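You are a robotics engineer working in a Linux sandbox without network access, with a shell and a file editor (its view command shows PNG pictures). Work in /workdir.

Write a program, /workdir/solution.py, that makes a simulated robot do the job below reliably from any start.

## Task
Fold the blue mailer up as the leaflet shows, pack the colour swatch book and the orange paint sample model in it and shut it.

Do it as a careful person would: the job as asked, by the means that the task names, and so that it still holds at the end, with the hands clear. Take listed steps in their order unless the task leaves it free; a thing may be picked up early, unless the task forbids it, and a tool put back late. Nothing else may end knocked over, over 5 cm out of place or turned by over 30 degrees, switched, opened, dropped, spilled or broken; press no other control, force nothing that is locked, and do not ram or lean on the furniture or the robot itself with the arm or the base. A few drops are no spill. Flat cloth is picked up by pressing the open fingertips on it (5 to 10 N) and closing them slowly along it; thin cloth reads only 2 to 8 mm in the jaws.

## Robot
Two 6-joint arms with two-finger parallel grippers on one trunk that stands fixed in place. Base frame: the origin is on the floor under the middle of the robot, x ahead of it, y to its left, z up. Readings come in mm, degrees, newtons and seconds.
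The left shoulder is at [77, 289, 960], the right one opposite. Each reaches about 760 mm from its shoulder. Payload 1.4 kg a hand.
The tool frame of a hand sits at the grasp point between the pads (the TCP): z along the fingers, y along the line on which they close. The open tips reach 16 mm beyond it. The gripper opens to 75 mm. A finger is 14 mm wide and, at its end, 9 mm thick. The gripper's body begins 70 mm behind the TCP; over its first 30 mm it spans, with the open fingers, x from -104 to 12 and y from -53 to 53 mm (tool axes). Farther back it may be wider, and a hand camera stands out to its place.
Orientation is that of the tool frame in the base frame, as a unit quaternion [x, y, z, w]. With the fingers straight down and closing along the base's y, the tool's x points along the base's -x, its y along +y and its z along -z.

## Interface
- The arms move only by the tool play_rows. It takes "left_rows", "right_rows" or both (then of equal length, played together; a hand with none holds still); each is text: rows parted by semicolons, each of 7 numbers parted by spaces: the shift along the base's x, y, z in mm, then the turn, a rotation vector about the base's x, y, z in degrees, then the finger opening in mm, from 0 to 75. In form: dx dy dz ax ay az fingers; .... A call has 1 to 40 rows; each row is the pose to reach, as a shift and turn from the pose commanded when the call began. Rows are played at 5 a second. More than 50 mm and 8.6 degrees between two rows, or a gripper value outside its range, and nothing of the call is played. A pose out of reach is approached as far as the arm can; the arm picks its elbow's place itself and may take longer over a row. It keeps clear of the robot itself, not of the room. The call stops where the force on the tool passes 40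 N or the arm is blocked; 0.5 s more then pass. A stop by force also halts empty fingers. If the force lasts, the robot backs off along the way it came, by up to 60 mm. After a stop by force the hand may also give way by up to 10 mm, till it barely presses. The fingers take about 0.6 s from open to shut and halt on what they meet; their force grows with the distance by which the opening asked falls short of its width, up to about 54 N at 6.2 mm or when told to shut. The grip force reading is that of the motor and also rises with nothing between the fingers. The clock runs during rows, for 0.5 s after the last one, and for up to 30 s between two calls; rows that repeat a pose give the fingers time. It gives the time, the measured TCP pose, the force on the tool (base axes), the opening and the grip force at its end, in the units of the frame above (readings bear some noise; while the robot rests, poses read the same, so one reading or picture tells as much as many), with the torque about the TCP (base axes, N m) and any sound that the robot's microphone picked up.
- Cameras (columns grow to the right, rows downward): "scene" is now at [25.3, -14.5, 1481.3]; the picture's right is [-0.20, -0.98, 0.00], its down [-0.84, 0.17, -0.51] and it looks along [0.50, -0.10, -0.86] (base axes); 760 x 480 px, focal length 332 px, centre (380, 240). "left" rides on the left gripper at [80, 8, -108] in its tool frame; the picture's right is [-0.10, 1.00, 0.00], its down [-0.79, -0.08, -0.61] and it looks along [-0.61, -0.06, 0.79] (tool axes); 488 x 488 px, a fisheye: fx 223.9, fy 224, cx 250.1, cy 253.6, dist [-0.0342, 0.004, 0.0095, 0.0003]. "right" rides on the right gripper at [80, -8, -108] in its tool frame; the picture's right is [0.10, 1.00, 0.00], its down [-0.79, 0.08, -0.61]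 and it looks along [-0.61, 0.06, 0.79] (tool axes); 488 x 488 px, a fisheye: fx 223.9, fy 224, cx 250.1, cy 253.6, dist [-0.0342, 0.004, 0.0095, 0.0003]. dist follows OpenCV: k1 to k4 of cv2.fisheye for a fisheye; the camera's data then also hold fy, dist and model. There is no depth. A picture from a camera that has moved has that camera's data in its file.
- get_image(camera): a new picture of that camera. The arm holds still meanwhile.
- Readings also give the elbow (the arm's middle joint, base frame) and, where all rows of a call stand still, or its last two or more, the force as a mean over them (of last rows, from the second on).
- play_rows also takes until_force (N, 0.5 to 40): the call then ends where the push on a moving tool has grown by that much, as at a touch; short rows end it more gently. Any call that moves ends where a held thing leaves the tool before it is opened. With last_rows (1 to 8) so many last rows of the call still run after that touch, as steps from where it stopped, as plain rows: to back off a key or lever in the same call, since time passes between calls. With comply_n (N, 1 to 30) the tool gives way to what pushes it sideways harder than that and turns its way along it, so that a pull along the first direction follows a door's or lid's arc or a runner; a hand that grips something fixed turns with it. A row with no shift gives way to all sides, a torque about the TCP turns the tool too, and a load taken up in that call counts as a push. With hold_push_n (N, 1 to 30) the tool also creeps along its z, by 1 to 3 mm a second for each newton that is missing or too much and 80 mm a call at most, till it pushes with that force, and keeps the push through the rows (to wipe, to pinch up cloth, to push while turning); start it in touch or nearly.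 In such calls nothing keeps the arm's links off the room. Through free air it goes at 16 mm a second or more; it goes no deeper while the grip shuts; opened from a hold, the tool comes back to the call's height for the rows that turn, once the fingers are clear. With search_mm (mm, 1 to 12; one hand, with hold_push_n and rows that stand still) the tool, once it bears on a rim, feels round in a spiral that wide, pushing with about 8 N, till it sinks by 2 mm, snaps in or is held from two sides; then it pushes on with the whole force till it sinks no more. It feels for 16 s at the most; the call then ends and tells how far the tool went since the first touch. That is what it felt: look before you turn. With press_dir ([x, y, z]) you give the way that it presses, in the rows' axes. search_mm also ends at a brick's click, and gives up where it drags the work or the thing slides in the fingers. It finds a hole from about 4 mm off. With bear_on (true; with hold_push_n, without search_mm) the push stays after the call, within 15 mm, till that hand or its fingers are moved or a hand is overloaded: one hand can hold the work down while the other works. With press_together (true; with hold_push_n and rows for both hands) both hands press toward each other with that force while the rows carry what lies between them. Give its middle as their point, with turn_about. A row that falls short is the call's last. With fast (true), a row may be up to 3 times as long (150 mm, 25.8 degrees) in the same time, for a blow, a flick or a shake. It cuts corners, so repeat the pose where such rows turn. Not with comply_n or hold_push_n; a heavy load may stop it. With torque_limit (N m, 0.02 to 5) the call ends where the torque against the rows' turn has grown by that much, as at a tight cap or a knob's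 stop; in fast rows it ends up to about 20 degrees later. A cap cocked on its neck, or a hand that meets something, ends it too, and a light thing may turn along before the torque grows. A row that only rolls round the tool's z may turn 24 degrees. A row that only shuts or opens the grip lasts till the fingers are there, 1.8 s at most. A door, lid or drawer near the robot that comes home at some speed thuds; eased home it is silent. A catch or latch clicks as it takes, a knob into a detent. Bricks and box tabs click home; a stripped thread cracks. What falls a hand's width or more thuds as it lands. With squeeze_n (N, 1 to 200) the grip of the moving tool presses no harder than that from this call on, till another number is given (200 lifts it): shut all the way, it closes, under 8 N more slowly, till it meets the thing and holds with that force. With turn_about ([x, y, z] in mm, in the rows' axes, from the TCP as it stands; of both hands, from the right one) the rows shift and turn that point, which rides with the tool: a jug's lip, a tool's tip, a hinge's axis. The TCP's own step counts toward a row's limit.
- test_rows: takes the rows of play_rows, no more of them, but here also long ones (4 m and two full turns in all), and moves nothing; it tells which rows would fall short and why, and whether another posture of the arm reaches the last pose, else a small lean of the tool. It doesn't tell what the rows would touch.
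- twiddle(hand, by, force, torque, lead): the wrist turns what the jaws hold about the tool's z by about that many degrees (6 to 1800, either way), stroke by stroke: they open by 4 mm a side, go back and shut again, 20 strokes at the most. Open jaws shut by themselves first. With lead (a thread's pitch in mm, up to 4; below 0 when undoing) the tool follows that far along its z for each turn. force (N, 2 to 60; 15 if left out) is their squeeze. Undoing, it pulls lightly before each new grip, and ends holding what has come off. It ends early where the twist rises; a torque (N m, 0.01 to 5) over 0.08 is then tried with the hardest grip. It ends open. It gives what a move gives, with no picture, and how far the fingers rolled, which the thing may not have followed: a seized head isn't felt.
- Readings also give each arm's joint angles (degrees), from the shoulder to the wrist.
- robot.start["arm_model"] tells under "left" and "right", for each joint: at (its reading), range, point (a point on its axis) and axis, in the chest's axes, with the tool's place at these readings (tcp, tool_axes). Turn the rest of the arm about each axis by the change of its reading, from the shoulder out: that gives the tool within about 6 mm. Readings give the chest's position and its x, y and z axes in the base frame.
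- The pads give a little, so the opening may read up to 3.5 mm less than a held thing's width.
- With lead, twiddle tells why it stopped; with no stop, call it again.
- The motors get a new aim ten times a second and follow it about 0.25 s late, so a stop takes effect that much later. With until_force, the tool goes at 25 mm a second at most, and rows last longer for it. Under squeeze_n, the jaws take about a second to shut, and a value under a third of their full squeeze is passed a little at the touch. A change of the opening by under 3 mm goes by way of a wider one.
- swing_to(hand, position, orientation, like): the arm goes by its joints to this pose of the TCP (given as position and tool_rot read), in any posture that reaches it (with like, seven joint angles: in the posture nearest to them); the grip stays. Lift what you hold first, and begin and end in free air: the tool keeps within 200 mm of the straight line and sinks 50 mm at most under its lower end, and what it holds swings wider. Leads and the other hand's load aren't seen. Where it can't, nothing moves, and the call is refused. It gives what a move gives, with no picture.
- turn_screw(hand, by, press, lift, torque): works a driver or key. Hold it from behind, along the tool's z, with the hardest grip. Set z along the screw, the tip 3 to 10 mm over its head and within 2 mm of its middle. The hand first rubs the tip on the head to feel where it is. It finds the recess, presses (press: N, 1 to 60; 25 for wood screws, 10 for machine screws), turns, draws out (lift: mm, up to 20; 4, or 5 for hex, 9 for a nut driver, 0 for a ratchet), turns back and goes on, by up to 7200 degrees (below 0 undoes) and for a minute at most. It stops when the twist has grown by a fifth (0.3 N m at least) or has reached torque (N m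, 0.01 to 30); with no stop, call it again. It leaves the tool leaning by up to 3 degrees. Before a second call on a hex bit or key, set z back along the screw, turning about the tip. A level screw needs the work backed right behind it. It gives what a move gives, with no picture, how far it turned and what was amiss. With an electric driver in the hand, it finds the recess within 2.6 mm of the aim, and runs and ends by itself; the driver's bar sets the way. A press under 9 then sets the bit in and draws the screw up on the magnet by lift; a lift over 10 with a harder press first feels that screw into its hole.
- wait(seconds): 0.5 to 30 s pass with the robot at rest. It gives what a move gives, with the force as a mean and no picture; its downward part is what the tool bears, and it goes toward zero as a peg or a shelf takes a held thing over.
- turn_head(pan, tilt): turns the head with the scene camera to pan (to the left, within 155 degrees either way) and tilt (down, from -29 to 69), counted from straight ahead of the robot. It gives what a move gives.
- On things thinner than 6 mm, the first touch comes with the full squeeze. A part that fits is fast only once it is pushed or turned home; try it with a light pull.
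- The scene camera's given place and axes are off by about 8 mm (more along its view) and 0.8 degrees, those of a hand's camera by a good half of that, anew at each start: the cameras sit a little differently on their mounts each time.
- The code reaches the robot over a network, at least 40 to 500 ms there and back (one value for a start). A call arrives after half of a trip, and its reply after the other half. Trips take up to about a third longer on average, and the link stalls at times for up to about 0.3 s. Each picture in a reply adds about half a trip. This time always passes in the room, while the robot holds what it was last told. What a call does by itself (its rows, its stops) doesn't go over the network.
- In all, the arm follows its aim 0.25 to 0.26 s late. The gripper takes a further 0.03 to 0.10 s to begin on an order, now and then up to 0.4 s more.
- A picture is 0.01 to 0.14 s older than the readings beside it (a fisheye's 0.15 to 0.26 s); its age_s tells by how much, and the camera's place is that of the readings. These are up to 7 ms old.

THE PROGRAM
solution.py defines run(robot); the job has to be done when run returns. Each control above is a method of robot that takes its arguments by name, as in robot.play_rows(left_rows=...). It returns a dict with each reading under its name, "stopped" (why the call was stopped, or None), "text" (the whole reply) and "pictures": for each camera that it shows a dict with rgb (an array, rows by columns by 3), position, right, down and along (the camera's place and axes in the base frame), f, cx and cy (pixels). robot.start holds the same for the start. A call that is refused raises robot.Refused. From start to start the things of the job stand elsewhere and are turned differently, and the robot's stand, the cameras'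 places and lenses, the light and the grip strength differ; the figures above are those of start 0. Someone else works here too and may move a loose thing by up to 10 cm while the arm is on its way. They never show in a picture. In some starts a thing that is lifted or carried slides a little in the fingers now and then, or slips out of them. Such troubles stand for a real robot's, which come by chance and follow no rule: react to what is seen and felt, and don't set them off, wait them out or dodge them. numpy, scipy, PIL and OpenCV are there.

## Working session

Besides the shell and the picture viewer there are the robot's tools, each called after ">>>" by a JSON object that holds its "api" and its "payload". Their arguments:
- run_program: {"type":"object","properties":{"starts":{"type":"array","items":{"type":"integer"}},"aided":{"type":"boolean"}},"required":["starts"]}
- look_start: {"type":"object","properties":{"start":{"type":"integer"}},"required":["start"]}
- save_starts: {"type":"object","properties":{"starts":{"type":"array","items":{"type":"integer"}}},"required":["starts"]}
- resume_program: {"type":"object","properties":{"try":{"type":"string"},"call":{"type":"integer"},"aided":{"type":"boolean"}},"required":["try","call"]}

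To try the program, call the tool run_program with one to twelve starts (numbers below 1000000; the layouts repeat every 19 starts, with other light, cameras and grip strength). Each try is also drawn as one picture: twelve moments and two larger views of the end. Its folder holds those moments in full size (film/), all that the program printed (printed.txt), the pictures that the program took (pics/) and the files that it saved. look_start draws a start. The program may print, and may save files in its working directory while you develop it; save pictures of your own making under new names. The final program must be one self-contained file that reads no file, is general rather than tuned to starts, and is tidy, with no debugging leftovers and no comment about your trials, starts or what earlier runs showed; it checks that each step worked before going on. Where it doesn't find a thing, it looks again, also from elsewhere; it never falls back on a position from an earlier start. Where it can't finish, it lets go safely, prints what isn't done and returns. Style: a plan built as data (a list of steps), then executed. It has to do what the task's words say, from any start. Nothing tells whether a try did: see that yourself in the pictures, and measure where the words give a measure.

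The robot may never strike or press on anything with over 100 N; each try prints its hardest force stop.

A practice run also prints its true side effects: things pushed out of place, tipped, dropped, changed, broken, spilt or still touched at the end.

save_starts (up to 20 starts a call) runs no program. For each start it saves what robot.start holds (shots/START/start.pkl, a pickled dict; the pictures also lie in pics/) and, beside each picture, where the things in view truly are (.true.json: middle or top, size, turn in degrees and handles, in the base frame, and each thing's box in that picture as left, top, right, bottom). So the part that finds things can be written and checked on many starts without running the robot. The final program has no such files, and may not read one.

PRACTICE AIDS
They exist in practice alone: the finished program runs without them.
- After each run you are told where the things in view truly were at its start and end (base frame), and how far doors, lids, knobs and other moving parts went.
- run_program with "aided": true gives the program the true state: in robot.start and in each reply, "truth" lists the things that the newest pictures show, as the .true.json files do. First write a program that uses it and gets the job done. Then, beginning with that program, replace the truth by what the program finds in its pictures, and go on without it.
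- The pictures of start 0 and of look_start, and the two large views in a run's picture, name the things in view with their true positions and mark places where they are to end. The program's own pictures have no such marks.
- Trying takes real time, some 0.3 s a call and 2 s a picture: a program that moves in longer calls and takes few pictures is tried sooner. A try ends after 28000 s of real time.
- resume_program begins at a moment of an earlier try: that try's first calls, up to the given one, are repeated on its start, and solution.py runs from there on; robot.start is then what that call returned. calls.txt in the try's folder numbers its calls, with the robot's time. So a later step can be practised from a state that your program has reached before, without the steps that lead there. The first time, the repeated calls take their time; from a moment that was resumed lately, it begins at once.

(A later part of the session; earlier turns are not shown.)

>>> {"api": "run_program", "payload": {"starts": [167,171,173,175,177,179,180,182,184,185,187,188], "aided": false}}

```text
start 167: the program ran to its end; ended at 1068 s after 550 calls; force stops 0; side effects: none; picture: runs/047_start167/film.png
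truly, at the start (base frame, mm): blue mailer middle [366.0, 271.0, 741.0], turned -47.0 degrees; colour swatch book middle [269.0, -11.0, 752.0], turned 104.0 degrees; blue mailer inside top [369.0, 274.0, 743.0], turned -47.0 degrees; orange paint sample model middle [342.0, 11.0, 753.0], turned 109.0 degrees; blue mailer left outer wall middle [285.0, 358.0, 741.0], turned to -0.0 degrees (shut 90.0, open 0.0); blue mailer left wall top middle [262.0, 383.0, 741.0], turned to -0.0 degrees (shut 90.0, open 0.0); blue mailer left back ear middle [352.0, 404.0, 741.0], turned to 0.0 degrees (shut 90.0, open 0.0); blue mailer left inner wall middle [240.0, 407.0, 741.0], turned to -0.0 degrees (shut 90.0, open 0.0); blue mailer left front ear middle [234.0, 295.0, 741.0], turned to -0.0 degrees (shut 90.0, open 0.0); blue mailer back wall middle [426.0, 327.0, 741.0], turned to -0.0 degrees (shut 90.0, open 0.0); blue mailer left lid wing middle [418.0, 454.0, 741.0], turned to 0.0 degrees (shut 90.0, open 0.0); blue mailer front wall middle [306.0, 215.0, 741.0], turned to 0.0 degrees (shut 90.0, open 0.0); blue mailer lid middle [485.0, 381.0, 741.0], turned to -0.0 degrees (shut 90.0, open 0.0); blue mailer right back ear middle [498.0, 246.0, 741.0], turned to 0.0 degrees (shut 90.0, open 0.0); blue mailer right outer wall middle [447.0, 183.0, 741.0], turned to -0.0 degrees (shut 90.0, open 0.0); blue mailer right front ear middle [380.0, 137.0, 741.0], turned to -0.0 degrees (shut 90.0, open 0.0)
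truly, at the end (base frame, mm): blue mailer left wall top middle [350.0, 278.0, 803.0], turned to 83.1 degrees (shut 90.0, open 0.0); blue mailer left outer wall middle [348.0, 279.0, 772.0], turned to 89.6 degrees (shut 90.0, open 0.0); blue mailer left lid wing middle [359.0, 275.0, 778.0], turned to 92.3 degrees (shut 90.0, open 0.0); blue mailer left inner wall middle [354.0, 276.0, 774.0], turned to 96.2 degrees (shut 90.0, open 0.0); blue mailer left front ear middle [337.0, 250.0, 772.0], turned to 89.4 degrees (shut 90.0, open 0.0); blue mailer lid middle [427.0, 240.0, 800.0], turned to 91.4 degrees (shut 90.0, open 0.0); blue mailer back wall middle [449.0, 285.0, 772.0], turned to 91.3 degrees (shut 90.0, open 0.0); blue mailer tuck flap middle [405.0, 196.0, 771.0], turned to 88.1 degrees (shut 90.0, open 0.0); blue mailer front wall middle [403.0, 192.0, 772.0], turned to 85.8 degrees (shut 90.0, open 0.0); blue mailer right wall top middle [503.0, 202.0, 803.0], turned to 87.2 degrees (shut 90.0, open 0.0); blue mailer right inner wall middle [500.0, 203.0, 773.0], turned to 92.2 degrees (shut 90.0, open 0.0); blue mailer right outer wall middle [506.0, 200.0, 772.0], turned to 89.5 degrees (shut 90.0, open 0.0); white sample tray middle [318.0, 6.0, 745.0], turned 107.0 degrees
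truly, parts that move: blue mailer left outer wall turns from 90 (shut) to 0 (open) degrees: -0 at the start, -0 to 90.4 on the way, 89.6 at the end; blue mailer left wall top turns from 90 (shut) to 0 (open) degrees: -0 at the start, -0 to 98.5 on the way, 83.1 at the end; blue mailer left back ear turns from 90 (shut) to 0 (open) degrees: 0 at the start, -1.1 to 145.8 on the way, 89.5 at the end; blue mailer left inner wall turns from 90 (shut) to 0 (open) degrees: -0 at the start, -0 to 98.4 on the way, 96.2 at the end; blue mailer left front ear turns from 90 (shut) to 0 (open) degrees: -0 at the start, -27.3 to 146.7 on the way, 89.4 at the end; blue mailer back wall turns from 90 (shut) to 0 (open) degrees: -0 at the start, -0.1 to 138.4 on the way, 91.3 at the end; blue mailer left lid wing turns from 90 (shut) to 0 (open) degrees: 0 at the start, -0.1 to 157.5 on the way, 92.3 at the end; blue mailer front wall turns from 90 (shut) to 0 (open) degrees: 0 at the start, -0.1 to 148 on the way, 85.8 at the end
The mailer is folded, packed and shut.

start 171: the program ran to its end; ended at 872 s after 489 calls; force stops 0; side effects: none; picture: runs/047_start171/film.png
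truly, at the start (base frame, mm): blue mailer middle [473.0, 72.0, 741.0], turned -33.0 degrees; colour swatch book middle [445.0, -289.0, 752.0], turned 86.0 degrees; blue mailer inside top [475.0, 75.0, 743.0], turned -33.0 degrees; orange paint sample model middle [521.0, -292.0, 753.0], turned 91.0 degrees; blue mailer left lid wing middle [478.0, 262.0, 741.0], turned to 0.0 degrees (shut 90.0, open 0.0); blue mailer left back ear middle [427.0, 198.0, 741.0], turned to 0.0 degrees (shut 90.0, open 0.0); blue mailer left inner wall middle [317.0, 173.0, 741.0], turned to -0.0 degrees (shut 90.0, open 0.0); blue mailer tuck flap middle [603.0, 273.0, 741.0], turned to -0.0 degrees (shut 90.0, open 0.0); blue mailer left wall top middle [345.0, 155.0, 741.0], turned to -0.0 degrees (shut 90.0, open 0.0); white sample tray middle [481.0, -291.0, 745.0], turned 88.0 degrees; blue mailer lid middle [561.0, 208.0, 741.0], turned to -0.0 degrees (shut 90.0, open 0.0); blue mailer left outer wall middle [373.0, 137.0, 741.0], turned to -0.0 degrees (shut 90.0, open 0.0); blue mailer back wall middle [518.0, 141.0, 741.0], turned to -0.0 degrees (shut 90.0, open 0.0)
truly, at the end (base frame, mm): blue mailer middle [441.0, 38.0, 741.0], turned -52.0 degrees; blue mailer inside top [444.0, 40.0, 743.0], turned -52.0 degrees; white sample tray middle [479.0, -291.0, 745.0], turned 88.0 degrees; blue mailer left wall top middle [388.0, 105.0, 803.0], turned to 87.9 degrees (shut 90.0, open 0.0); blue mailer left outer wall middle [386.0, 108.0, 772.0], turned to 89.5 degrees (shut 90.0, open 0.0); blue mailer left inner wall middle [391.0, 102.0, 773.0], turned to 91.5 degrees (shut 90.0, open 0.0); blue mailer left lid wing middle [394.0, 100.0, 778.0], turned to 89.0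 degrees (shut 90.0, open 0.0); blue mailer left front ear middle [363.0, 85.0, 773.0], turned to 89.4 degrees (shut 90.0, open 0.0); blue mailer lid middle [441.0, 38.0, 800.0], turned to 91.4 degrees (shut 90.0, open 0.0); blue mailer back wall middle [481.0, 69.0, 772.0], turned to 91.3 degrees (shut 90.0, open 0.0); blue mailer right front ear middle [468.0, -49.0, 773.0], turned to 89.4 degrees (shut 90.0, open 0.0); blue mailer tuck flap middle [402.0, 8.0, 771.0], turned to 88.0 degrees (shut 90.0, open 0.0); blue mailer front wall middle [397.0, 4.0, 772.0], turned to 84.0 degrees (shut 90.0, open 0.0)
truly, parts that move: blue mailer left lid wing turns from 90 (shut) to 0 (open) degrees: 0 at the start, 0 to 150.4 on the way, 89 at the end; blue mailer left back ear turns from 90 (shut) to 0 (open) degrees: 0 at the start, -1.1 to 145.9 on the way, 89.4 at the end; blue mailer left inner wall turns from 90 (shut) to 0 (open) degrees: -0 at the start, -0 to 110.2 on the way, 91.5 at the end; blue mailer tuck flap turns from 90 (shut) to 0 (open) degrees: -0 at the start, -2.2 to 131.3 on the way, 88 at the end; blue mailer left wall top turns from 90 (shut) to 0 (open) degrees: -0 at the start, -0 to 98.4 on the way, 87.9 at the end; blue mailer lid turns from 90 (shut) to 0 (open) degrees: -0 at the start, -1 to 91.4 on the way, 91.4 at the end; blue mailer left outer wall turns from 90 (shut) to 0 (open) degrees: -0 at the start, -0 to 90.5 on the way, 89.5 at the end; blue mailer back wall turns from 90 (shut) to 0 (open) degrees: -0 at the start, -0.3 to 139.8 on the way, 91.3 at the end
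The mailer is folded, packed and shut.

start 173: the program ran to its end; ended at 1241 s after 567 calls; force stops 0; side effects: none; picture: runs/047_start173/film.png
truly, at the start (base frame, mm): blue mailer middle [333.0, 201.0, 741.0], turned -67.0 degrees; colour swatch book middle [461.0, -184.0, 752.0], turned -60.0 degrees; blue mailer inside top [337.0, 202.0, 743.0], turned -67.0 degrees; orange paint sample model middle [397.0, -224.0, 753.0], turned -55.0 degrees; blue mailer back wall middle [408.0, 233.0, 741.0], turned to -0.0 degrees (shut 90.0, open 0.0); blue mailer right back ear middle [449.0, 133.0, 741.0], turned to 0.0 degrees (shut 90.0, open 0.0); blue mailer left back ear middle [365.0, 331.0, 741.0], turned to 0.0 degrees (shut 90.0, open 0.0); blue mailer front wall middle [258.0, 169.0, 741.0], turned to 0.0 degrees (shut 90.0, open 0.0); blue mailer right outer wall middle [379.0, 91.0, 741.0], turned to -0.0 degrees (shut 90.0, open 0.0); blue mailer lid middle [482.0, 264.0, 741.0], turned to -0.0 degrees (shut 90.0, open 0.0); blue mailer left outer wall middle [286.0, 310.0, 741.0], turned to -0.0 degrees (shut 90.0, open 0.0); blue mailer right wall top middle [393.0, 60.0, 741.0], turned to -0.0 degrees (shut 90.0, open 0.0); blue mailer right front ear middle [301.0, 70.0, 741.0], turned to -0.0 degrees (shut 90.0, open 0.0); blue mailer left wall top middle [273.0, 341.0, 741.0], turned to -0.0 degrees (shut 90.0, open 0.0); blue mailer right lid wing middle [521.0, 173.0, 741.0], turned to 0.0 degrees (shut 90.0, open 0.0); blue mailer left front ear middle [217.0, 268.0, 741.0], turned to -0.0 degrees (shut 90.0, open 0.0)
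truly, at the end (base frame, mm): blue mailer middle [410.0, 49.0, 741.0], turned -110.0 degrees; orange paint sample model middle [407.0, 51.0, 768.0], turned -108.0 degrees; white sample tray middle [429.0, -204.0, 745.0], turned -58.0 degrees; blue mailer left wall top middle [439.0, 129.0, 803.0], turned to 86.7 degrees (shut 90.0, open 0.0); blue mailer left inner wall middle [438.0, 126.0, 773.0], turned to 92.6 degrees (shut 90.0, open 0.0); blue mailer left lid wing middle [437.0, 121.0, 778.0], turned to 91.2 degrees (shut 90.0, open 0.0); blue mailer front wall middle [359.0, 67.0, 772.0], turned to 84.7 degrees (shut 90.0, open 0.0); blue mailer tuck flap middle [364.0, 66.0, 771.0], turned to 88.1 degrees (shut 90.0, open 0.0); blue mailer right wall top middle [381.0, -31.0, 803.0], turned to 86.4 degrees (shut 90.0, open 0.0); blue mailer lid middle [410.0, 49.0, 800.0], turned to 91.4 degrees (shut 90.0, open 0.0); blue mailer right outer wall middle [380.0, -34.0, 772.0], turned to 89.5 degrees (shut 90.0, open 0.0); blue mailer right inner wall middle [383.0, -28.0, 773.0], turned to 92.9 degrees (shut 90.0, open 0.0); blue mailer right front ear middle [352.0, -20.0, 773.0], turned to 89.4 degrees (shut 90.0, open 0.0); blue mailer right lid wing middle [385.0, -24.0, 778.0], turned to 89.0 degrees (shut 90.0, open 0.0); blue mailer back wall middle [458.0, 32.0, 772.0], turned to 91.3 degrees (shut 90.0, open 0.0)
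truly, parts that move: blue mailer back wall turns from 90 (shut) to 0 (open) degrees: -0 at the start, -0.1 to 139.1 on the way, 91.3 at the end; blue mailer right back ear turns from 90 (shut) to 0 (open) degrees: 0 at the start, -6.7 to 151.3 on the way, 89.5 at the end; blue mailer left back ear turns from 90 (shut) to 0 (open) degrees: 0 at the start, -1.1 to 146.7 on the way, 89.4 at the end; blue mailer front wall turns from 90 (shut) to 0 (open) degrees: 0 at the start, 0 to 147.7 on the way, 84.7 at the end; blue mailer right outer wall turns from 90 (shut) to 0 (open) degrees: -0 at the start, -0 to 90.4 on the way, 89.5 at the end; blue mailer lid turns from 90 (shut) to 0 (open) degrees: -0 at the start, -3.6 to 91.4 on the way, 91.4 at the end; blue mailer left outer wall turns from 90 (shut) to 0 (open) degrees: -0 at the start, -0 to 90.4 on the way, 89.5 at the end; blue mailer right wall top turns from 90 (shut) to 0 (open) degrees: -0 at the start, -0.1 to 99.4 on the way, 86.4 at the end
lid: the lid is not between the fingers
lid: the mailer is not to be found
The mailer is folded, packed and shut.

start 175: the program ran to its end; ended at 912 s after 489 calls; force stops 0; side effects: none; picture: runs/047_start175/film.png
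truly, at the start (base frame, mm): blue mailer middle [452.0, 178.0, 741.0], turned -66.0 degrees; colour swatch book middle [567.0, -295.0, 752.0], turned -179.0 degrees; blue mailer inside top [456.0, 180.0, 743.0], turned -66.0 degrees; orange paint sample model middle [562.0, -219.0, 753.0], turned -174.0 degrees; blue mailer front wall middle [377.0, 145.0, 741.0], turned to 0.0 degrees (shut 90.0, open 0.0); blue mailer right front ear middle [422.0, 47.0, 741.0], turned to -0.0 degrees (shut 90.0, open 0.0); blue mailer left front ear middle [335.0, 243.0, 741.0], turned to -0.0 degrees (shut 90.0, open 0.0); blue mailer right outer wall middle [501.0, 69.0, 741.0], turned to -0.0 degrees (shut 90.0, open 0.0); blue mailer left outer wall middle [404.0, 287.0, 741.0], turned to -0.0 degrees (shut 90.0, open 0.0); blue mailer right wall top middle [514.0, 38.0, 741.0], turned to -0.0 degrees (shut 90.0, open 0.0); blue mailer left wall top middle [390.0, 318.0, 741.0], turned to -0.0 degrees (shut 90.0, open 0.0); blue mailer right inner wall middle [528.0, 8.0, 741.0], turned to -0.0 degrees (shut 90.0, open 0.0); blue mailer back wall middle [527.0, 211.0, 741.0], turned to -0.0 degrees (shut 90.0, open 0.0); blue mailer left inner wall middle [376.0, 348.0, 741.0], turned to -0.0 degrees (shut 90.0, open 0.0); blue mailer right back ear middle [569.0, 113.0, 741.0], turned to 0.0 degrees (shut 90.0, open 0.0); blue mailer left back ear middle [482.0, 309.0, 741.0], turned to 0.0 degrees (shut 90.0, open 0.0)
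truly, at the end (base frame, mm): blue mailer inside top [436.0, 155.0, 743.0], turned -33.0 degrees; blue mailer left wall top middle [362.0, 198.0, 803.0], turned to 89.1 degrees (shut 90.0, open 0.0); blue mailer left outer wall middle [359.0, 200.0, 772.0], turned to 89.5 degrees (shut 90.0, open 0.0); blue mailer left lid wing middle [369.0, 195.0, 778.0], turned to 89.0 degrees (shut 90.0, open 0.0); blue mailer left front ear middle [344.0, 171.0, 773.0], turned to 89.4 degrees (shut 90.0, open 0.0); blue mailer back wall middle [461.0, 194.0, 772.0], turned to 91.3 degrees (shut 90.0, open 0.0); blue mailer lid middle [434.0, 152.0, 800.0], turned to 91.4 degrees (shut 90.0, open 0.0); blue mailer tuck flap middle [407.0, 110.0, 771.0], turned to 88.0 degrees (shut 90.0, open 0.0); blue mailer front wall middle [404.0, 105.0, 771.0], turned to 83.5 degrees (shut 90.0, open 0.0); white sample tray middle [565.0, -257.0, 745.0], turned -177.0 degrees; blue mailer right wall top middle [505.0, 105.0, 803.0], turned to 83.6 degrees (shut 90.0, open 0.0); blue mailer right lid wing middle [499.0, 111.0, 778.0], turned to 89.7 degrees (shut 90.0, open 0.0); blue mailer right inner wall middle [502.0, 107.0, 774.0], turned to 95.7 degrees (shut 90.0, open 0.0); blue mailer right outer wall middle [508.0, 103.0, 772.0], turned to 89.6 degrees (shut 90.0, open 0.0); blue mailer right front ear middle [487.0, 78.0, 773.0], turned to 89.4 degrees (shut 90.0, open 0.0)
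truly, parts that move: blue mailer front wall turns from 90 (shut) to 0 (open) degrees: 0 at the start, 0 to 147.4 on the way, 83.5 at the end; blue mailer right front ear turns from 90 (shut) to 0 (open) degrees: -0 at the start, -25.7 to 140.9 on the way, 89.4 at the end; blue mailer left front ear turns from 90 (shut) to 0 (open) degrees: -0 at the start, -25.7 to 147.8 on the way, 89.4 at the end; blue mailer right outer wall turns from 90 (shut) to 0 (open) degrees: -0 at the start, -0 to 90.4 on the way, 89.6 at the end; blue mailer left outer wall turns from 90 (shut) to 0 (open) degrees: -0 at the start, -0 to 90.4 on the way, 89.5 at the end; blue mailer right wall top turns from 90 (shut) to 0 (open) degrees: -0 at the start, -0 to 98.6 on the way, 83.6 at the end; blue mailer left wall top turns from 90 (shut) to 0 (open) degrees: -0 at the start, -0 to 99.1 on the way, 89.1 at the end; blue mailer right inner wall turns from 90 (shut) to 0 (open) degrees: -0 at the start, -0 to 108.1 on the way, 95.7 at the end
The mailer is folded, packed and shut.

start 177: the program ran to its end; ended at 892 s after 489 calls; force stops 1, the hardest at 40 N; side effects: none; picture: runs/047_start177/film.png
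truly, at the start (base frame, mm): blue mailer middle [481.0, 114.0, 741.0], turned -77.0 degrees; colour swatch book middle [475.0, -227.0, 752.0], turned -91.0 degrees; blue mailer inside top [485.0, 115.0, 743.0], turned -77.0 degrees; orange paint sample model middle [399.0, -228.0, 753.0], turned -86.0 degrees; blue mailer left inner wall middle [438.0, 295.0, 741.0], turned to -0.0 degrees (shut 90.0, open 0.0); blue mailer left wall top middle [446.0, 263.0, 741.0], turned to -0.0 degrees (shut 90.0, open 0.0); blue mailer left front ear middle [378.0, 200.0, 741.0], turned to -0.0 degrees (shut 90.0, open 0.0); blue mailer left outer wall middle [454.0, 230.0, 741.0], turned to -0.0 degrees (shut 90.0, open 0.0); white sample tray middle [439.0, -228.0, 745.0], turned -89.0 degrees; blue mailer left back ear middle [535.0, 237.0, 741.0], turned to 0.0 degrees (shut 90.0, open 0.0); blue mailer front wall middle [402.0, 95.0, 741.0], turned to 0.0 degrees (shut 90.0, open 0.0)
truly, at the end (base frame, mm): blue mailer inside top [453.0, 40.0, 743.0], turned -63.0 degrees; white sample tray middle [437.0, -227.0, 745.0], turned -89.0 degrees; blue mailer left wall top middle [410.0, 114.0, 803.0], turned to 84.2 degrees (shut 90.0, open 0.0); blue mailer left outer wall middle [409.0, 117.0, 772.0], turned to 89.6 degrees (shut 90.0, open 0.0); blue mailer left front ear middle [382.0, 99.0, 772.0], turned to 89.4 degrees (shut 90.0, open 0.0); blue mailer left inner wall middle [412.0, 110.0, 774.0], turned to 95.1 degrees (shut 90.0, open 0.0); blue mailer left lid wing middle [415.0, 107.0, 778.0], turned to 89.0 degrees (shut 90.0, open 0.0); blue mailer lid middle [449.0, 38.0, 800.0], turned to 91.4 degrees (shut 90.0, open 0.0); blue mailer back wall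 middle [494.0, 61.0, 772.0], turned to 91.3 degrees (shut 90.0, open 0.0); blue mailer right front ear middle [460.0, -52.0, 772.0], turned to 89.4 degrees (shut 90.0, open 0.0); blue mailer tuck flap middle [406.0, 16.0, 771.0], turned to 88.1 degrees (shut 90.0, open 0.0); blue mailer front wall middle [401.0, 13.0, 772.0], turned to 85.1 degrees (shut 90.0, open 0.0); blue mailer right wall top middle [488.0, -38.0, 803.0], turned to 82.9 degrees (shut 90.0, open 0.0)
truly, parts that move: blue mailer left inner wall turns from 90 (shut) to 0 (open) degrees: -0 at the start, -0.1 to 112.9 on the way, 95.1 at the end; blue mailer left wall top turns from 90 (shut) to 0 (open) degrees: -0 at the start, -0 to 97.9 on the way, 84.2 at the end; blue mailer left front ear turns from 90 (shut) to 0 (open) degrees: -0 at the start, -20.4 to 144.5 on the way, 89.4 at the end; blue mailer left outer wall turns from 90 (shut) to 0 (open) degrees: -0 at the start, -0 to 90.4 on the way, 89.6 at the end; blue mailer left back ear turns from 90 (shut) to 0 (open) degrees: 0 at the start, -1.1 to 143.7 on the way, 89.4 at the end; blue mailer front wall turns from 90 (shut) to 0 (open) degrees: 0 at the start, 0 to 145.5 on the way, 85.1 at the end; blue mailer left lid wing turns from 90 (shut) to 0 (open) degrees: 0 at the start, 0 to 151.1 on the way, 89 at the end; blue mailer back wall turns from 90 (shut) to 0 (open) degrees: -0 at the start, -0.3 to 139.6 on the way, 91.3 at the end
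The mailer is folded, packed and shut.

start 179: the program ran to its end; ended at 862 s after 497 calls; force stops 0; side effects: none; picture: runs/047_start179/film.png
truly, at the start (base frame, mm): blue mailer middle [421.0, 258.0, 741.0], turned -178.0 degrees; colour swatch book middle [315.0, -107.0, 752.0], turned 8.0 degrees; blue mailer inside top [421.0, 254.0, 743.0], turned -178.0 degrees; orange paint sample model middle [328.0, -182.0, 753.0], turned 13.0 degrees; blue mailer right outer wall middle [302.0, 255.0, 741.0], turned to -0.0 degrees (shut 90.0, open 0.0); blue mailer right back ear middle [316.0, 174.0, 741.0], turned to 0.0 degrees (shut 90.0, open 0.0); blue mailer back wall middle [423.0, 176.0, 741.0], turned to -0.0 degrees (shut 90.0, open 0.0); blue mailer right wall top middle [268.0, 254.0, 741.0], turned to -0.0 degrees (shut 90.0, open 0.0); blue mailer right front ear middle [311.0, 336.0, 741.0], turned to -0.0 degrees (shut 90.0, open 0.0); blue mailer front wall middle [418.0, 340.0, 741.0], turned to 0.0 degrees (shut 90.0, open 0.0); white sample tray middle [321.0, -143.0, 745.0], turned 10.0 degrees; blue mailer right inner wall middle [235.0, 252.0, 741.0], turned to -0.0 degrees (shut 90.0, open 0.0); blue mailer right lid wing middle [327.0, 93.0, 741.0], turned to 0.0 degrees (shut 90.0, open 0.0); blue mailer lid middle [426.0, 96.0, 741.0], turned to -0.0 degrees (shut 90.0, open 0.0); blue mailer tuck flap middle [428.0, 19.0, 741.0], turned to -0.0 degrees (shut 90.0, open 0.0); blue mailer left outer wall middle [540.0, 262.0, 741.0], turned to -0.0 degrees (shut 90.0, open 0.0)
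truly, at the end (base frame, mm): blue mailer middle [440.0, 73.0, 741.0], turned -142.0 degrees; orange paint sample model middle [435.0, 74.0, 768.0], turned 39.0 degrees; white sample tray middle [320.0, -149.0, 745.0], turned 9.0 degrees; blue mailer front wall middle [408.0, 115.0, 772.0], turned to 86.8 degrees (shut 90.0, open 0.0); blue mailer tuck flap middle [410.0, 112.0, 771.0], turned to 88.1 degrees (shut 90.0, open 0.0); blue mailer left wall top middle [508.0, 125.0, 803.0], turned to 83.2 degrees (shut 90.0, open 0.0); blue mailer lid middle [440.0, 73.0, 800.0], turned to 91.4 degrees (shut 90.0, open 0.0); blue mailer left lid wing middle [502.0, 119.0, 778.0], turned to 89.0 degrees (shut 90.0, open 0.0); blue mailer left inner wall middle [505.0, 123.0, 774.0], turned to 96.1 degrees (shut 90.0, open 0.0); blue mailer left outer wall middle [510.0, 127.0, 772.0], turned to 89.6 degrees (shut 90.0, open 0.0); blue mailer right wall top middle [372.0, 21.0, 803.0], turned to 90.2 degrees (shut 90.0, open 0.0); blue mailer right lid wing middle [379.0, 25.0, 778.0], turned to 89.0 degrees (shut 90.0, open 0.0); blue mailer right inner wall middle [376.0, 24.0, 773.0], turned to 89.2 degrees (shut 90.0, open 0.0); blue mailer right outer wall middle [370.0, 19.0, 772.0], turned to 89.5 degrees (shut 90.0, open 0.0); blue mailer back wall middle [471.0, 33.0, 772.0], turned to 91.3 degrees (shut 90.0, open 0.0)
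truly, parts that move: blue mailer right outer wall turns from 90 (shut) to 0 (open) degrees: -0 at the start, -0 to 90.4 on the way, 89.5 at the end; blue mailer right back ear turns from 90 (shut) to 0 (open) degrees: 0 at the start, -7.4 to 150.1 on the way, 89.5 at the end; blue mailer back wall turns from 90 (shut) to 0 (open) degrees: -0 at the start, -0.1 to 139.8 on the way, 91.3 at the end; blue mailer right wall top turns from 90 (shut) to 0 (open) degrees: -0 at the start, -0.1 to 98.2 on the way, 90.2 at the end; blue mailer right front ear turns from 90 (shut) to 0 (open) degrees: -0 at the start, -27.8 to 138.9 on the way, 89.4 at the end; blue mailer front wall turns from 90 (shut) to 0 (open) degrees: 0 at the start, 0 to 148.4 on the way, 86.8 at the end; blue mailer right inner wall turns from 90 (shut) to 0 (open) degrees: -0 at the start, -0 to 97.8 on the way, 89.2 at the end; blue mailer right lid wing turns from 90 (shut) to 0 (open) degrees: 0 at the start, -0.3 to 148.4 on the way, 89 at the end
The mailer is folded, packed and shut.

start 180: the program ran to its end; ended at 1075 s after 509 calls; force stops 0; side effects: none; picture: runs/047_start180/film.png
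truly, at the start (base frame, mm): blue mailer middle [462.0, 254.0, 741.0], turned -53.0 degrees; colour swatch book middle [508.0, -80.0, 752.0], turned 168.0 degrees; blue mailer inside top [465.0, 257.0, 743.0], turned -53.0 degrees; orange paint sample model middle [521.0, -5.0, 753.0], turned 173.0 degrees; blue mailer left front ear middle [333.0, 292.0, 741.0], turned to -0.0 degrees (shut 90.0, open 0.0); blue mailer front wall middle [397.0, 205.0, 741.0], turned to 0.0 degrees (shut 90.0, open 0.0); blue mailer left outer wall middle [390.0, 349.0, 741.0], turned to -0.0 degrees (shut 90.0, open 0.0); blue mailer left wall top middle [370.0, 376.0, 741.0], turned to -0.0 degrees (shut 90.0, open 0.0); blue mailer left inner wall middle [350.0, 403.0, 741.0], turned to -0.0 degrees (shut 90.0, open 0.0); blue mailer right front ear middle [462.0, 120.0, 741.0], turned to -0.0 degrees (shut 90.0, open 0.0); blue mailer left back ear middle [461.0, 389.0, 741.0], turned to 0.0 degrees (shut 90.0, open 0.0); blue mailer back wall middle [527.0, 304.0, 741.0], turned to -0.0 degrees (shut 90.0, open 0.0); blue mailer right outer wall middle [534.0, 159.0, 741.0], turned to -0.0 degrees (shut 90.0, open 0.0); blue mailer right wall top middle [554.0, 132.0, 741.0], turned to -0.0 degrees (shut 90.0, open 0.0); blue mailer right back ear middle [591.0, 217.0, 741.0], turned to 0.0 degrees (shut 90.0, open 0.0); blue mailer right inner wall middle [574.0, 106.0, 741.0], turned to -0.0 degrees (shut 90.0, open 0.0)
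truly, at the end (base frame, mm): blue mailer middle [399.0, 74.0, 741.0], turned -131.0 degrees; orange paint sample model middle [395.0, 82.0, 768.0], turned -127.0 degrees; blue mailer front wall middle [357.0, 110.0, 771.0], turned to 82.5 degrees (shut 90.0, open 0.0); blue mailer left wall top middle [455.0, 139.0, 803.0], turned to 79.8 degrees (shut 90.0, open 0.0); blue mailer tuck flap middle [362.0, 106.0, 771.0], turned to 88.0 degrees (shut 90.0, open 0.0); blue mailer left outer wall middle [457.0, 142.0, 772.0], turned to 89.6 degrees (shut 90.0, open 0.0); blue mailer left inner wall middle [452.0, 136.0, 774.0], turned to 99.4 degrees (shut 90.0, open 0.0); blue mailer left lid wing middle [451.0, 132.0, 778.0], turned to 89.0 degrees (shut 90.0, open 0.0); blue mailer lid middle [400.0, 74.0, 800.0], turned to 91.4 degrees (shut 90.0, open 0.0); blue mailer right wall top middle [344.0, 10.0, 803.0], turned to 79.9 degrees (shut 90.0, open 0.0); blue mailer right lid wing middle [350.0, 15.0, 778.0], turned to 89.4 degrees (shut 90.0, open 0.0); blue mailer right inner wall middle [346.0, 12.0, 774.0], turned to 99.3 degrees (shut 90.0, open 0.0); blue mailer back wall middle [438.0, 41.0, 772.0], turned to 91.3 degrees (shut 90.0, open 0.0); blue mailer right outer wall middle [342.0, 7.0, 772.0], turned to 89.6 degrees (shut 90.0, open 0.0)
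truly, parts that move: blue mailer left front ear turns from 90 (shut) to 0 (open) degrees: -0 at the start, -23.3 to 147.2 on the way, 89.4 at the end; blue mailer front wall turns from 90 (shut) to 0 (open) degrees: 0 at the start, 0 to 146.6 on the way, 82.5 at the end; blue mailer left outer wall turns from 90 (shut) to 0 (open) degrees: -0 at the start, -0 to 90.4 on the way, 89.6 at the end; blue mailer left wall top turns from 90 (shut) to 0 (open) degrees: -0 at the start, -0.1 to 98.6 on the way, 79.8 at the end; blue mailer left inner wall turns from 90 (shut) to 0 (open) degrees: -0 at the start, -0 to 110.1 on the way, 99.4 at the end; blue mailer right front ear turns from 90 (shut) to 0 (open) degrees: -0 at the start, -23.3 to 149.4 on the way, 89.4 at the end; blue mailer left back ear turns from 90 (shut) to 0 (open) degrees: 0 at the start, -1.1 to 143.2 on the way, 89.4 at the end; blue mailer back wall turns from 90 (shut) to 0 (open) degrees: -0 at the start, -0.3 to 140 on the way, 91.3 at the end
The mailer is folded, packed and shut.

start 182: the program ran to its end; ended at 288 s after 139 calls; force stops 0; side effects: none; picture: runs/047_start182/film.png
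truly, at the start (base frame, mm): blue mailer middle [512.0, 85.0, 741.0], turned 43.0 degrees; colour swatch book middle [416.0, -222.0, 752.0], turned 142.0 degrees; blue mailer inside top [509.0, 88.0, 743.0], turned 43.0 degrees; orange paint sample model middle [460.0, -160.0, 753.0], turned 147.0 degrees; blue mailer tuck flap middle [350.0, 261.0, 741.0], turned to -0.0 degrees (shut 90.0, open 0.0); blue mailer right lid wing middle [475.0, 272.0, 741.0], turned to 0.0 degrees (shut 90.0, open 0.0); blue mailer lid middle [402.0, 205.0, 741.0], turned to -0.0 degrees (shut 90.0, open 0.0); white sample tray middle [437.0, -192.0, 745.0], turned 144.0 degrees; blue mailer left lid wing middle [329.0, 138.0, 741.0], turned to 0.0 degrees (shut 90.0, open 0.0); blue mailer right back ear middle [536.0, 217.0, 741.0], turned to 0.0 degrees (shut 90.0, open 0.0); blue mailer back wall middle [456.0, 146.0, 741.0], turned to -0.0 degrees (shut 90.0, open 0.0)
truly, at the end (base frame, mm): blue mailer middle [370.0, 134.0, 742.0], turned 50.0 degrees; colour swatch book middle [416.0, -222.0, 752.0], turned 142.0 degrees; blue mailer inside top [367.0, 137.0, 743.0], turned 50.0 degrees; orange paint sample model middle [460.0, -160.0, 753.0], turned 147.0 degrees; blue mailer right lid wing middle [310.0, 315.0, 742.0], turned to 0.1 degrees (shut 90.0, open 0.0); blue mailer tuck flap middle [188.0, 289.0, 741.0], turned to 0.0 degrees (shut 90.0, open 0.0); blue mailer lid middle [246.0, 240.0, 742.0], turned to -0.0 degrees (shut 90.0, open 0.0); blue mailer right back ear middle [378.0, 269.0, 742.0], turned to 0.0 degrees (shut 90.0, open 0.0); blue mailer back wall middle [307.0, 188.0, 742.0], turned to -0.1 degrees (shut 90.0, open 0.0); blue mailer right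 wall top middle [469.0, 251.0, 742.0], turned to -0.1 degrees (shut 90.0, open 0.0); blue mailer right outer wall middle [447.0, 225.0, 742.0], turned to 0.3 degrees (shut 90.0, open 0.0); blue mailer right inner wall middle [490.0, 276.0, 742.0], turned to -0.1 degrees (shut 90.0, open 0.0); blue mailer left lid wing middle [182.0, 164.0, 742.0], turned to 0.0 degrees (shut 90.0, open 0.0); white sample tray middle [437.0, -192.0, 745.0], turned 144.0 degrees; blue mailer left back ear middle [239.0, 105.0, 742.0], turned to 0.1 degrees (shut 90.0, open 0.0); blue mailer right front ear middle [501.0, 164.0, 743.0], turned to 0.3 degrees (shut 90.0, open 0.0)
truly, parts that move: blue mailer tuck flap turns from 90 (shut) to 0 (open) degrees: -0 at the start, -0 to -0 on the way, 0 at the end; blue mailer right lid wing turns from 90 (shut) to 0 (open) degrees: 0 at the start, 0 to 0.1 on the way, 0.1 at the end; blue mailer lid turns from 90 (shut) to 0 (open) degrees: -0 at the start, -0 to -0 on the way, -0 at the end; blue mailer left lid wing turns from 90 (shut) to 0 (open) degrees: 0 at the start, 0 to 0 on the way, 0 at the end; blue mailer right back ear turns from 90 (shut) to 0 (open) degrees: 0 at the start, 0 to 0 on the way, 0 at the end; blue mailer back wall turns from 90 (shut) to 0 (open) degrees: -0 at the start, -0.3 to -0 on the way, -0.1 at the end; blue mailer left back ear turns from 90 (shut) to 0 (open) degrees: 0 at the start, 0 to 0.1 on the way, 0.1 at the end; blue mailer left inner wall turns from 90 (shut) to 0 (open) degrees: -0 at the start, -0 to -0 on the way, -0 at the end
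front wall: stopped in row 3 (right hand): the arm was blocked (hand on something outside); the commanded pose is now the measured one
front wall: stopped in row 3 (right hand): the arm was blocked (hand on something outside); the commanded pose is now the measured one
front wall: stopped in row 3 (right hand): the arm was blocked (hand on something outside); the commanded pose is now the measured one
front wall: stopped in row 3 (right hand): the arm was blocked (hand on something outside); the commanded pose is now the measured one
front wall: stopped in row 3 (right hand): the arm was blocked (hand on something outside); the commanded pose is now the measured one
Not done: front wall, back wall, back wall upright, left back ear, left front ear, left outer wall, left inner wall, right back ear, right front ear, right outer wall, right inner wall, swatch book, paint sample, right wing, left wing, flap, lid

start 184: the program ran to its end; ended at 879 s after 497 calls; force stops 0; side effects: none; picture: runs/047_start184/film.png
truly, at the start (base frame, mm): blue mailer middle [310.0, 294.0, 741.0], turned -123.0 degrees; colour swatch book middle [466.0, -165.0, 752.0], turned -146.0 degrees; blue mailer inside top [314.0, 291.0, 743.0], turned -123.0 degrees; orange paint sample model middle [422.0, -103.0, 753.0], turned -141.0 degrees; blue mailer front wall middle [242.0, 338.0, 741.0], turned to 0.0 degrees (shut 90.0, open 0.0); blue mailer back wall middle [379.0, 249.0, 741.0], turned to -0.0 degrees (shut 90.0, open 0.0); blue mailer right outer wall middle [245.0, 194.0, 741.0], turned to -0.0 degrees (shut 90.0, open 0.0); blue mailer left outer wall middle [375.0, 393.0, 741.0], turned to -0.0 degrees (shut 90.0, open 0.0); blue mailer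 right front ear middle [184.0, 248.0, 741.0], turned to -0.0 degrees (shut 90.0, open 0.0); blue mailer right back ear middle [319.0, 159.0, 741.0], turned to 0.0 degrees (shut 90.0, open 0.0); blue mailer left front ear middle [302.0, 428.0, 741.0], turned to -0.0 degrees (shut 90.0, open 0.0); blue mailer left back ear middle [437.0, 340.0, 741.0], turned to 0.0 degrees (shut 90.0, open 0.0); blue mailer right wall top middle [227.0, 165.0, 741.0], turned to -0.0 degrees (shut 90.0, open 0.0); blue mailer left wall top middle [394.0, 422.0, 741.0], turned to -0.0 degrees (shut 90.0, open 0.0); blue mailer lid middle [446.0, 205.0, 741.0], turned to -0.0 degrees (shut 90.0, open 0.0); blue mailer right inner wall middle [209.0, 138.0, 741.0], turned to -0.0 degrees (shut 90.0, open 0.0)
truly, at the end (base frame, mm): blue mailer middle [407.0, 108.0, 741.0], turned -141.0 degrees; orange paint sample model middle [407.0, 115.0, 768.0], turned -140.0 degrees; blue mailer front wall middle [373.0, 149.0, 772.0], turned to 85.8 degrees (shut 90.0, open 0.0); blue mailer tuck flap middle [376.0, 146.0, 771.0], turned to 88.0 degrees (shut 90.0, open 0.0); blue mailer left wall top middle [473.0, 162.0, 803.0], turned to 83.3 degrees (shut 90.0, open 0.0); blue mailer lid middle [407.0, 108.0, 800.0], turned to 91.5 degrees (shut 90.0, open 0.0); blue mailer left lid wing middle [467.0, 156.0, 778.0], turned to 89.5 degrees (shut 90.0, open 0.0); blue mailer left inner wall middle [470.0, 160.0, 774.0], turned to 96.0 degrees (shut 90.0, open 0.0); blue mailer left outer wall middle [475.0, 164.0, 772.0], turned to 89.6 degrees (shut 90.0, open 0.0); white sample tray middle [440.0, -130.0, 745.0], turned -144.0 degrees; blue mailer right wall top middle [341.0, 54.0,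 803.0], turned to 87.9 degrees (shut 90.0, open 0.0); blue mailer right lid wing middle [348.0, 58.0, 778.0], turned to 89.1 degrees (shut 90.0, open 0.0); blue mailer right inner wall middle [344.0, 56.0, 773.0], turned to 91.4 degrees (shut 90.0, open 0.0); blue mailer right outer wall middle [339.0, 52.0, 772.0], turned to 89.5 degrees (shut 90.0, open 0.0); blue mailer back wall middle [439.0, 69.0, 772.0], turned to 91.2 degrees (shut 90.0, open 0.0)
truly, parts that move: blue mailer front wall turns from 90 (shut) to 0 (open) degrees: 0 at the start, -0.2 to 147.4 on the way, 85.8 at the end; blue mailer back wall turns from 90 (shut) to 0 (open) degrees: -0 at the start, -0.1 to 139.1 on the way, 91.2 at the end; blue mailer right outer wall turns from 90 (shut) to 0 (open) degrees: -0 at the start, -0 to 90.4 on the way, 89.5 at the end; blue mailer left outer wall turns from 90 (shut) to 0 (open) degrees: -0 at the start, -0 to 90.4 on the way, 89.6 at the end; blue mailer right front ear turns from 90 (shut) to 0 (open) degrees: -0 at the start, -25.5 to 138.7 on the way, 89.4 at the end; blue mailer right back ear turns from 90 (shut) to 0 (open) degrees: 0 at the start, -6.6 to 148.5 on the way, 89.4 at the end; blue mailer left front ear turns from 90 (shut) to 0 (open) degrees: -0 at the start, -25.5 to 136.9 on the way, 89.4 at the end; blue mailer left back ear turns from 90 (shut) to 0 (open) degrees: 0 at the start, -1.1 to 147.6 on the way, 89.4 at the end
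The mailer is folded, packed and shut.

start 185: the program ran to its end; ended at 875 s after 491 calls; force stops 0; side effects: none; picture: runs/047_start185/film.png
truly, at the start (base frame, mm): blue mailer middle [427.0, 276.0, 741.0], turned -70.0 degrees; colour swatch book middle [502.0, -77.0, 752.0], turned -67.0 degrees; blue mailer inside top [431.0, 277.0, 743.0], turned -70.0 degrees; orange paint sample model middle [434.0, -110.0, 753.0], turned -62.0 degrees; blue mailer front wall middle [351.0, 248.0, 741.0], turned to 0.0 degrees (shut 90.0, open 0.0); blue mailer left front ear middle [315.0, 349.0, 741.0], turned to -0.0 degrees (shut 90.0, open 0.0); blue mailer right front ear middle [388.0, 147.0, 741.0], turned to -0.0 degrees (shut 90.0, open 0.0); blue mailer left outer wall middle [387.0, 388.0, 741.0], turned to -0.0 degrees (shut 90.0, open 0.0); blue mailer left wall top middle [375.0, 420.0, 741.0], turned to -0.0 degrees (shut 90.0, open 0.0); blue mailer right outer wall middle [468.0, 164.0, 741.0], turned to -0.0 degrees (shut 90.0, open 0.0); blue mailer left inner wall middle [364.0, 450.0, 741.0], turned to -0.0 degrees (shut 90.0, open 0.0); blue mailer back wall middle [505.0, 304.0, 741.0], turned to -0.0 degrees (shut 90.0, open 0.0); blue mailer right wall top middle [479.0, 132.0, 741.0], turned to -0.0 degrees (shut 90.0, open 0.0); blue mailer left back ear middle [466.0, 404.0, 741.0], turned to 0.0 degrees (shut 90.0, open 0.0); blue mailer right back ear middle [540.0, 202.0, 741.0], turned to 0.0 degrees (shut 90.0, open 0.0); blue mailer right inner wall middle [491.0, 101.0, 741.0], turned to -0.0 degrees (shut 90.0, open 0.0)
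truly, at the end (base frame, mm): blue mailer inside top [459.0, 154.0, 743.0], turned -39.0 degrees; blue mailer left wall top middle [390.0, 204.0, 803.0], turned to 79.5 degrees (shut 90.0, open 0.0); blue mailer left outer wall middle [388.0, 206.0, 772.0], turned to 89.6 degrees (shut 90.0, open 0.0); blue mailer left inner wall middle [393.0, 202.0, 774.0], turned to 99.7 degrees (shut 90.0, open 0.0); blue mailer left lid wing middle [397.0, 200.0, 778.0], turned to 89.3 degrees (shut 90.0, open 0.0); blue mailer left front ear middle [370.0, 179.0, 773.0], turned to 89.4 degrees (shut 90.0, open 0.0); blue mailer lid middle [457.0, 151.0, 800.0], turned to 91.4 degrees (shut 90.0, open 0.0); blue mailer back wall middle [488.0, 190.0, 772.0], turned to 91.3 degrees (shut 90.0, open 0.0); blue mailer tuck flap middle [425.0, 113.0, 771.0], turned to 88.0 degrees (shut 90.0, open 0.0); blue mailer front wall middle [422.0, 108.0, 771.0], turned to 83.2 degrees (shut 90.0, open 0.0); blue mailer right wall top middle [522.0, 97.0, 803.0], turned to 84.5 degrees (shut 90.0, open 0.0); blue mailer right lid wing middle [517.0, 103.0, 778.0], turned to 90.2 degrees (shut 90.0, open 0.0); blue mailer right inner wall middle [519.0, 99.0, 773.0], turned to 94.8 degrees (shut 90.0, open 0.0); blue mailer right outer wall middle [525.0, 95.0, 772.0], turned to 89.6 degrees (shut 90.0, open 0.0); blue mailer right front ear middle [502.0, 72.0, 773.0], turned to 89.4 degrees (shut 90.0, open 0.0); white sample tray middle [482.0, -90.0, 745.0], turned -65.0 degrees
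truly, parts that move: blue mailer front wall turns from 90 (shut) to 0 (open) degrees: 0 at the start, 0 to 147.7 on the way, 83.2 at the end; blue mailer left front ear turns from 90 (shut) to 0 (open) degrees: -0 at the start, -26.6 to 140.2 on the way, 89.4 at the end; blue mailer right front ear turns from 90 (shut) to 0 (open) degrees: -0 at the start, -26.6 to 139.6 on the way, 89.4 at the end; blue mailer left outer wall turns from 90 (shut) to 0 (open) degrees: -0 at the start, -0 to 90.4 on the way, 89.6 at the end; blue mailer left wall top turns from 90 (shut) to 0 (open) degrees: -0 at the start, -0 to 98.4 on the way, 79.5 at the end; blue mailer right outer wall turns from 90 (shut) to 0 (open) degrees: -0 at the start, -0.7 to 91 on the way, 89.6 at the end; blue mailer left inner wall turns from 90 (shut) to 0 (open) degrees: -0 at the start, -0 to 110.6 on the way, 99.7 at the end; blue mailer back wall turns from 90 (shut) to 0 (open) degrees: -0 at the start, -0.1 to 139.7 on the way, 91.3 at the end
The mailer is folded, packed and shut.

start 187: the program ran to its end; ended at 974 s after 539 calls; force stops 0; side effects: none; picture: runs/047_start187/film.png
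truly, at the start (base frame, mm): blue mailer middle [379.0, 108.0, 741.0], turned -80.0 degrees; colour swatch book middle [533.0, -203.0, 752.0], turned 93.0 degrees; blue mailer inside top [383.0, 108.0, 743.0], turned -80.0 degrees; orange paint sample model middle [609.0, -196.0, 753.0], turned 98.0 degrees; blue mailer front wall middle [299.0, 93.0, 741.0], turned to 0.0 degrees (shut 90.0, open 0.0); blue mailer left front ear middle [281.0, 199.0, 741.0], turned to -0.0 degrees (shut 90.0, open 0.0); blue mailer left outer wall middle [358.0, 225.0, 741.0], turned to -0.0 degrees (shut 90.0, open 0.0); blue mailer left wall top middle [353.0, 258.0, 741.0], turned to -0.0 degrees (shut 90.0, open 0.0); blue mailer left inner wall middle [347.0, 290.0, 741.0], turned to -0.0 degrees (shut 90.0, open 0.0); blue mailer right front ear middle [319.0, -12.0, 741.0], turned to -0.0 degrees (shut 90.0, open 0.0); blue mailer back wall middle [460.0, 122.0, 741.0], turned to -0.0 degrees (shut 90.0, open 0.0); blue mailer left back ear middle [440.0, 227.0, 741.0], turned to 0.0 degrees (shut 90.0, open 0.0); blue mailer right outer wall middle [400.0, -10.0, 741.0], turned to -0.0 degrees (shut 90.0, open 0.0); blue mailer right wall top middle [406.0, -43.0, 741.0], turned to -0.0 degrees (shut 90.0, open 0.0); blue mailer right back ear middle [477.0, 16.0, 741.0], turned to 0.0 degrees (shut 90.0, open 0.0); blue mailer lid middle [539.0, 136.0, 741.0], turned to -0.0 degrees (shut 90.0, open 0.0)
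truly, at the end (base frame, mm): blue mailer inside top [454.0, 63.0, 743.0], turned -51.0 degrees; blue mailer left wall top middle [397.0, 127.0, 803.0], turned to 86.3 degrees (shut 90.0, open 0.0); blue mailer left outer wall middle [395.0, 129.0, 772.0], turned to 89.5 degrees (shut 90.0, open 0.0); blue mailer left inner wall middle [400.0, 124.0, 773.0], turned to 93.0 degrees (shut 90.0, open 0.0); blue mailer left lid wing middle [403.0, 121.0, 778.0], turned to 89.0 degrees (shut 90.0, open 0.0); blue mailer left front ear middle [373.0, 106.0, 773.0], turned to 89.4 degrees (shut 90.0, open 0.0); blue mailer lid middle [451.0, 61.0, 800.0], turned to 91.4 degrees (shut 90.0, open 0.0); blue mailer back wall middle [491.0, 93.0, 772.0], turned to 91.3 degrees (shut 90.0, open 0.0); white sample tray middle [576.0, -202.0, 745.0], turned 96.0 degrees; blue mailer tuck flap middle [413.0, 30.0, 771.0], turned to 88.0 degrees (shut 90.0, open 0.0); blue mailer front wall middle [409.0, 26.0, 772.0], turned to 84.3 degrees (shut 90.0, open 0.0)
truly, parts that move: blue mailer front wall turns from 90 (shut) to 0 (open) degrees: 0 at the start, 0 to 145.3 on the way, 84.3 at the end; blue mailer left front ear turns from 90 (shut) to 0 (open) degrees: -0 at the start, -19.8 to 143.8 on the way, 89.4 at the end; blue mailer left outer wall turns from 90 (shut) to 0 (open) degrees: -0 at the start, -0 to 90.4 on the way, 89.5 at the end; blue mailer left wall top turns from 90 (shut) to 0 (open) degrees: -0 at the start, -0 to 98.1 on the way, 86.3 at the end; blue mailer left inner wall turns from 90 (shut) to 0 (open) degrees: -0 at the start, -0 to 110.3 on the way, 93 at the end; blue mailer right front ear turns from 90 (shut) to 0 (open) degrees: -0 at the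 start, -19.8 to 142.9 on the way, 89.4 at the end; blue mailer back wall turns from 90 (shut) to 0 (open) degrees: -0 at the start, -0.1 to 140.1 on the way, 91.3 at the end; blue mailer left back ear turns from 90 (shut) to 0 (open) degrees: 0 at the start, -1.1 to 144.9 on the way, 89.4 at the end
paint sample: the model is not in the right hand
The mailer is folded, packed and shut.

start 188: the program ran to its end; ended at 863 s after 478 calls; force stops 0; side effects: none; picture: runs/047_start188/film.png
truly, at the start (base frame, mm): blue mailer middle [429.0, 126.0, 741.0], turned 138.0 degrees; colour swatch book middle [385.0, -326.0, 752.0], turned 168.0 degrees; blue mailer inside top [426.0, 123.0, 743.0], turned 138.0 degrees; orange paint sample model middle [398.0, -251.0, 753.0], turned 173.0 degrees; blue mailer right back ear middle [295.0, 137.0, 741.0], turned to 0.0 degrees (shut 90.0, open 0.0); blue mailer back wall middle [374.0, 65.0, 741.0], turned to -0.0 degrees (shut 90.0, open 0.0); blue mailer right lid wing middle [247.0, 71.0, 741.0], turned to 0.0 degrees (shut 90.0, open 0.0); blue mailer lid middle [321.0, 5.0, 741.0], turned to -0.0 degrees (shut 90.0, open 0.0); white sample tray middle [391.0, -290.0, 745.0], turned 170.0 degrees; blue mailer right outer wall middle [340.0, 205.0, 741.0], turned to -0.0 degrees (shut 90.0, open 0.0); blue mailer right wall top middle [314.0, 228.0, 741.0], turned to -0.0 degrees (shut 90.0, open 0.0); blue mailer tuck flap middle [270.0, -53.0, 741.0], turned to -0.0 degrees (shut 90.0, open 0.0); blue mailer left back ear middle [456.0, -5.0, 741.0], turned to 0.0 degrees (shut 90.0, open 0.0); blue mailer left lid wing middle [395.0, -61.0, 741.0], turned to 0.0 degrees (shut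 90.0, open 0.0); blue mailer right inner wall middle [290.0, 250.0, 741.0], turned to -0.0 degrees (shut 90.0, open 0.0); blue mailer right front ear middle [402.0, 258.0, 741.0], turned to -0.0 degrees (shut 90.0, open 0.0)
truly, at the end (base frame, mm): blue mailer middle [475.0, 63.0, 741.0], turned -56.0 degrees; blue mailer inside top [478.0, 65.0, 743.0], turned -56.0 degrees; white sample tray middle [391.0, -288.0, 745.0], turned 170.0 degrees; blue mailer left wall top middle [427.0, 134.0, 803.0], turned to 88.9 degrees (shut 90.0, open 0.0); blue mailer left outer wall middle [426.0, 137.0, 772.0], turned to 89.5 degrees (shut 90.0, open 0.0); blue mailer left front ear middle [401.0, 116.0, 773.0], turned to 89.4 degrees (shut 90.0, open 0.0); blue mailer left lid wing middle [433.0, 128.0, 778.0], turned to 89.0 degrees (shut 90.0, open 0.0); blue mailer lid middle [475.0, 63.0, 800.0], turned to 91.4 degrees (shut 90.0, open 0.0); blue mailer back wall middle [517.0, 91.0, 772.0], turned to 91.2 degrees (shut 90.0, open 0.0); blue mailer tuck flap middle [434.0, 36.0, 771.0], turned to 88.0 degrees (shut 90.0, open 0.0); blue mailer front wall middle [429.0, 33.0, 772.0], turned to 84.4 degrees (shut 90.0, open 0.0)
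truly, parts that move: blue mailer right back ear turns from 90 (shut) to 0 (open) degrees: 0 at the start, -7.5 to 149.8 on the way, 89.4 at the end; blue mailer back wall turns from 90 (shut) to 0 (open) degrees: -0 at the start, -0 to 139.8 on the way, 91.2 at the end; blue mailer right lid wing turns from 90 (shut) to 0 (open) degrees: 0 at the start, -0.2 to 147 on the way, 89 at the end; blue mailer lid turns from 90 (shut) to 0 (open) degrees: -0 at the start, -0.5 to 91.4 on the way, 91.4 at the end; blue mailer right outer wall turns from 90 (shut) to 0 (open) degrees: -0 at the start, -0 to 90.4 on the way, 89.6 at the end; blue mailer right wall top turns from 90 (shut) to 0 (open) degrees: -0 at the start, -0.1 to 98.1 on the way, 81.8 at the end; blue mailer tuck flap turns from 90 (shut) to 0 (open) degrees: -0 at the start, -1.4 to 118.3 on the way, 88 at the end; blue mailer left back ear turns from 90 (shut) to 0 (open) degrees: 0 at the start, -1.1 to 141.8 on the way, 89.5 at the end
The mailer is folded, packed and shut.
```

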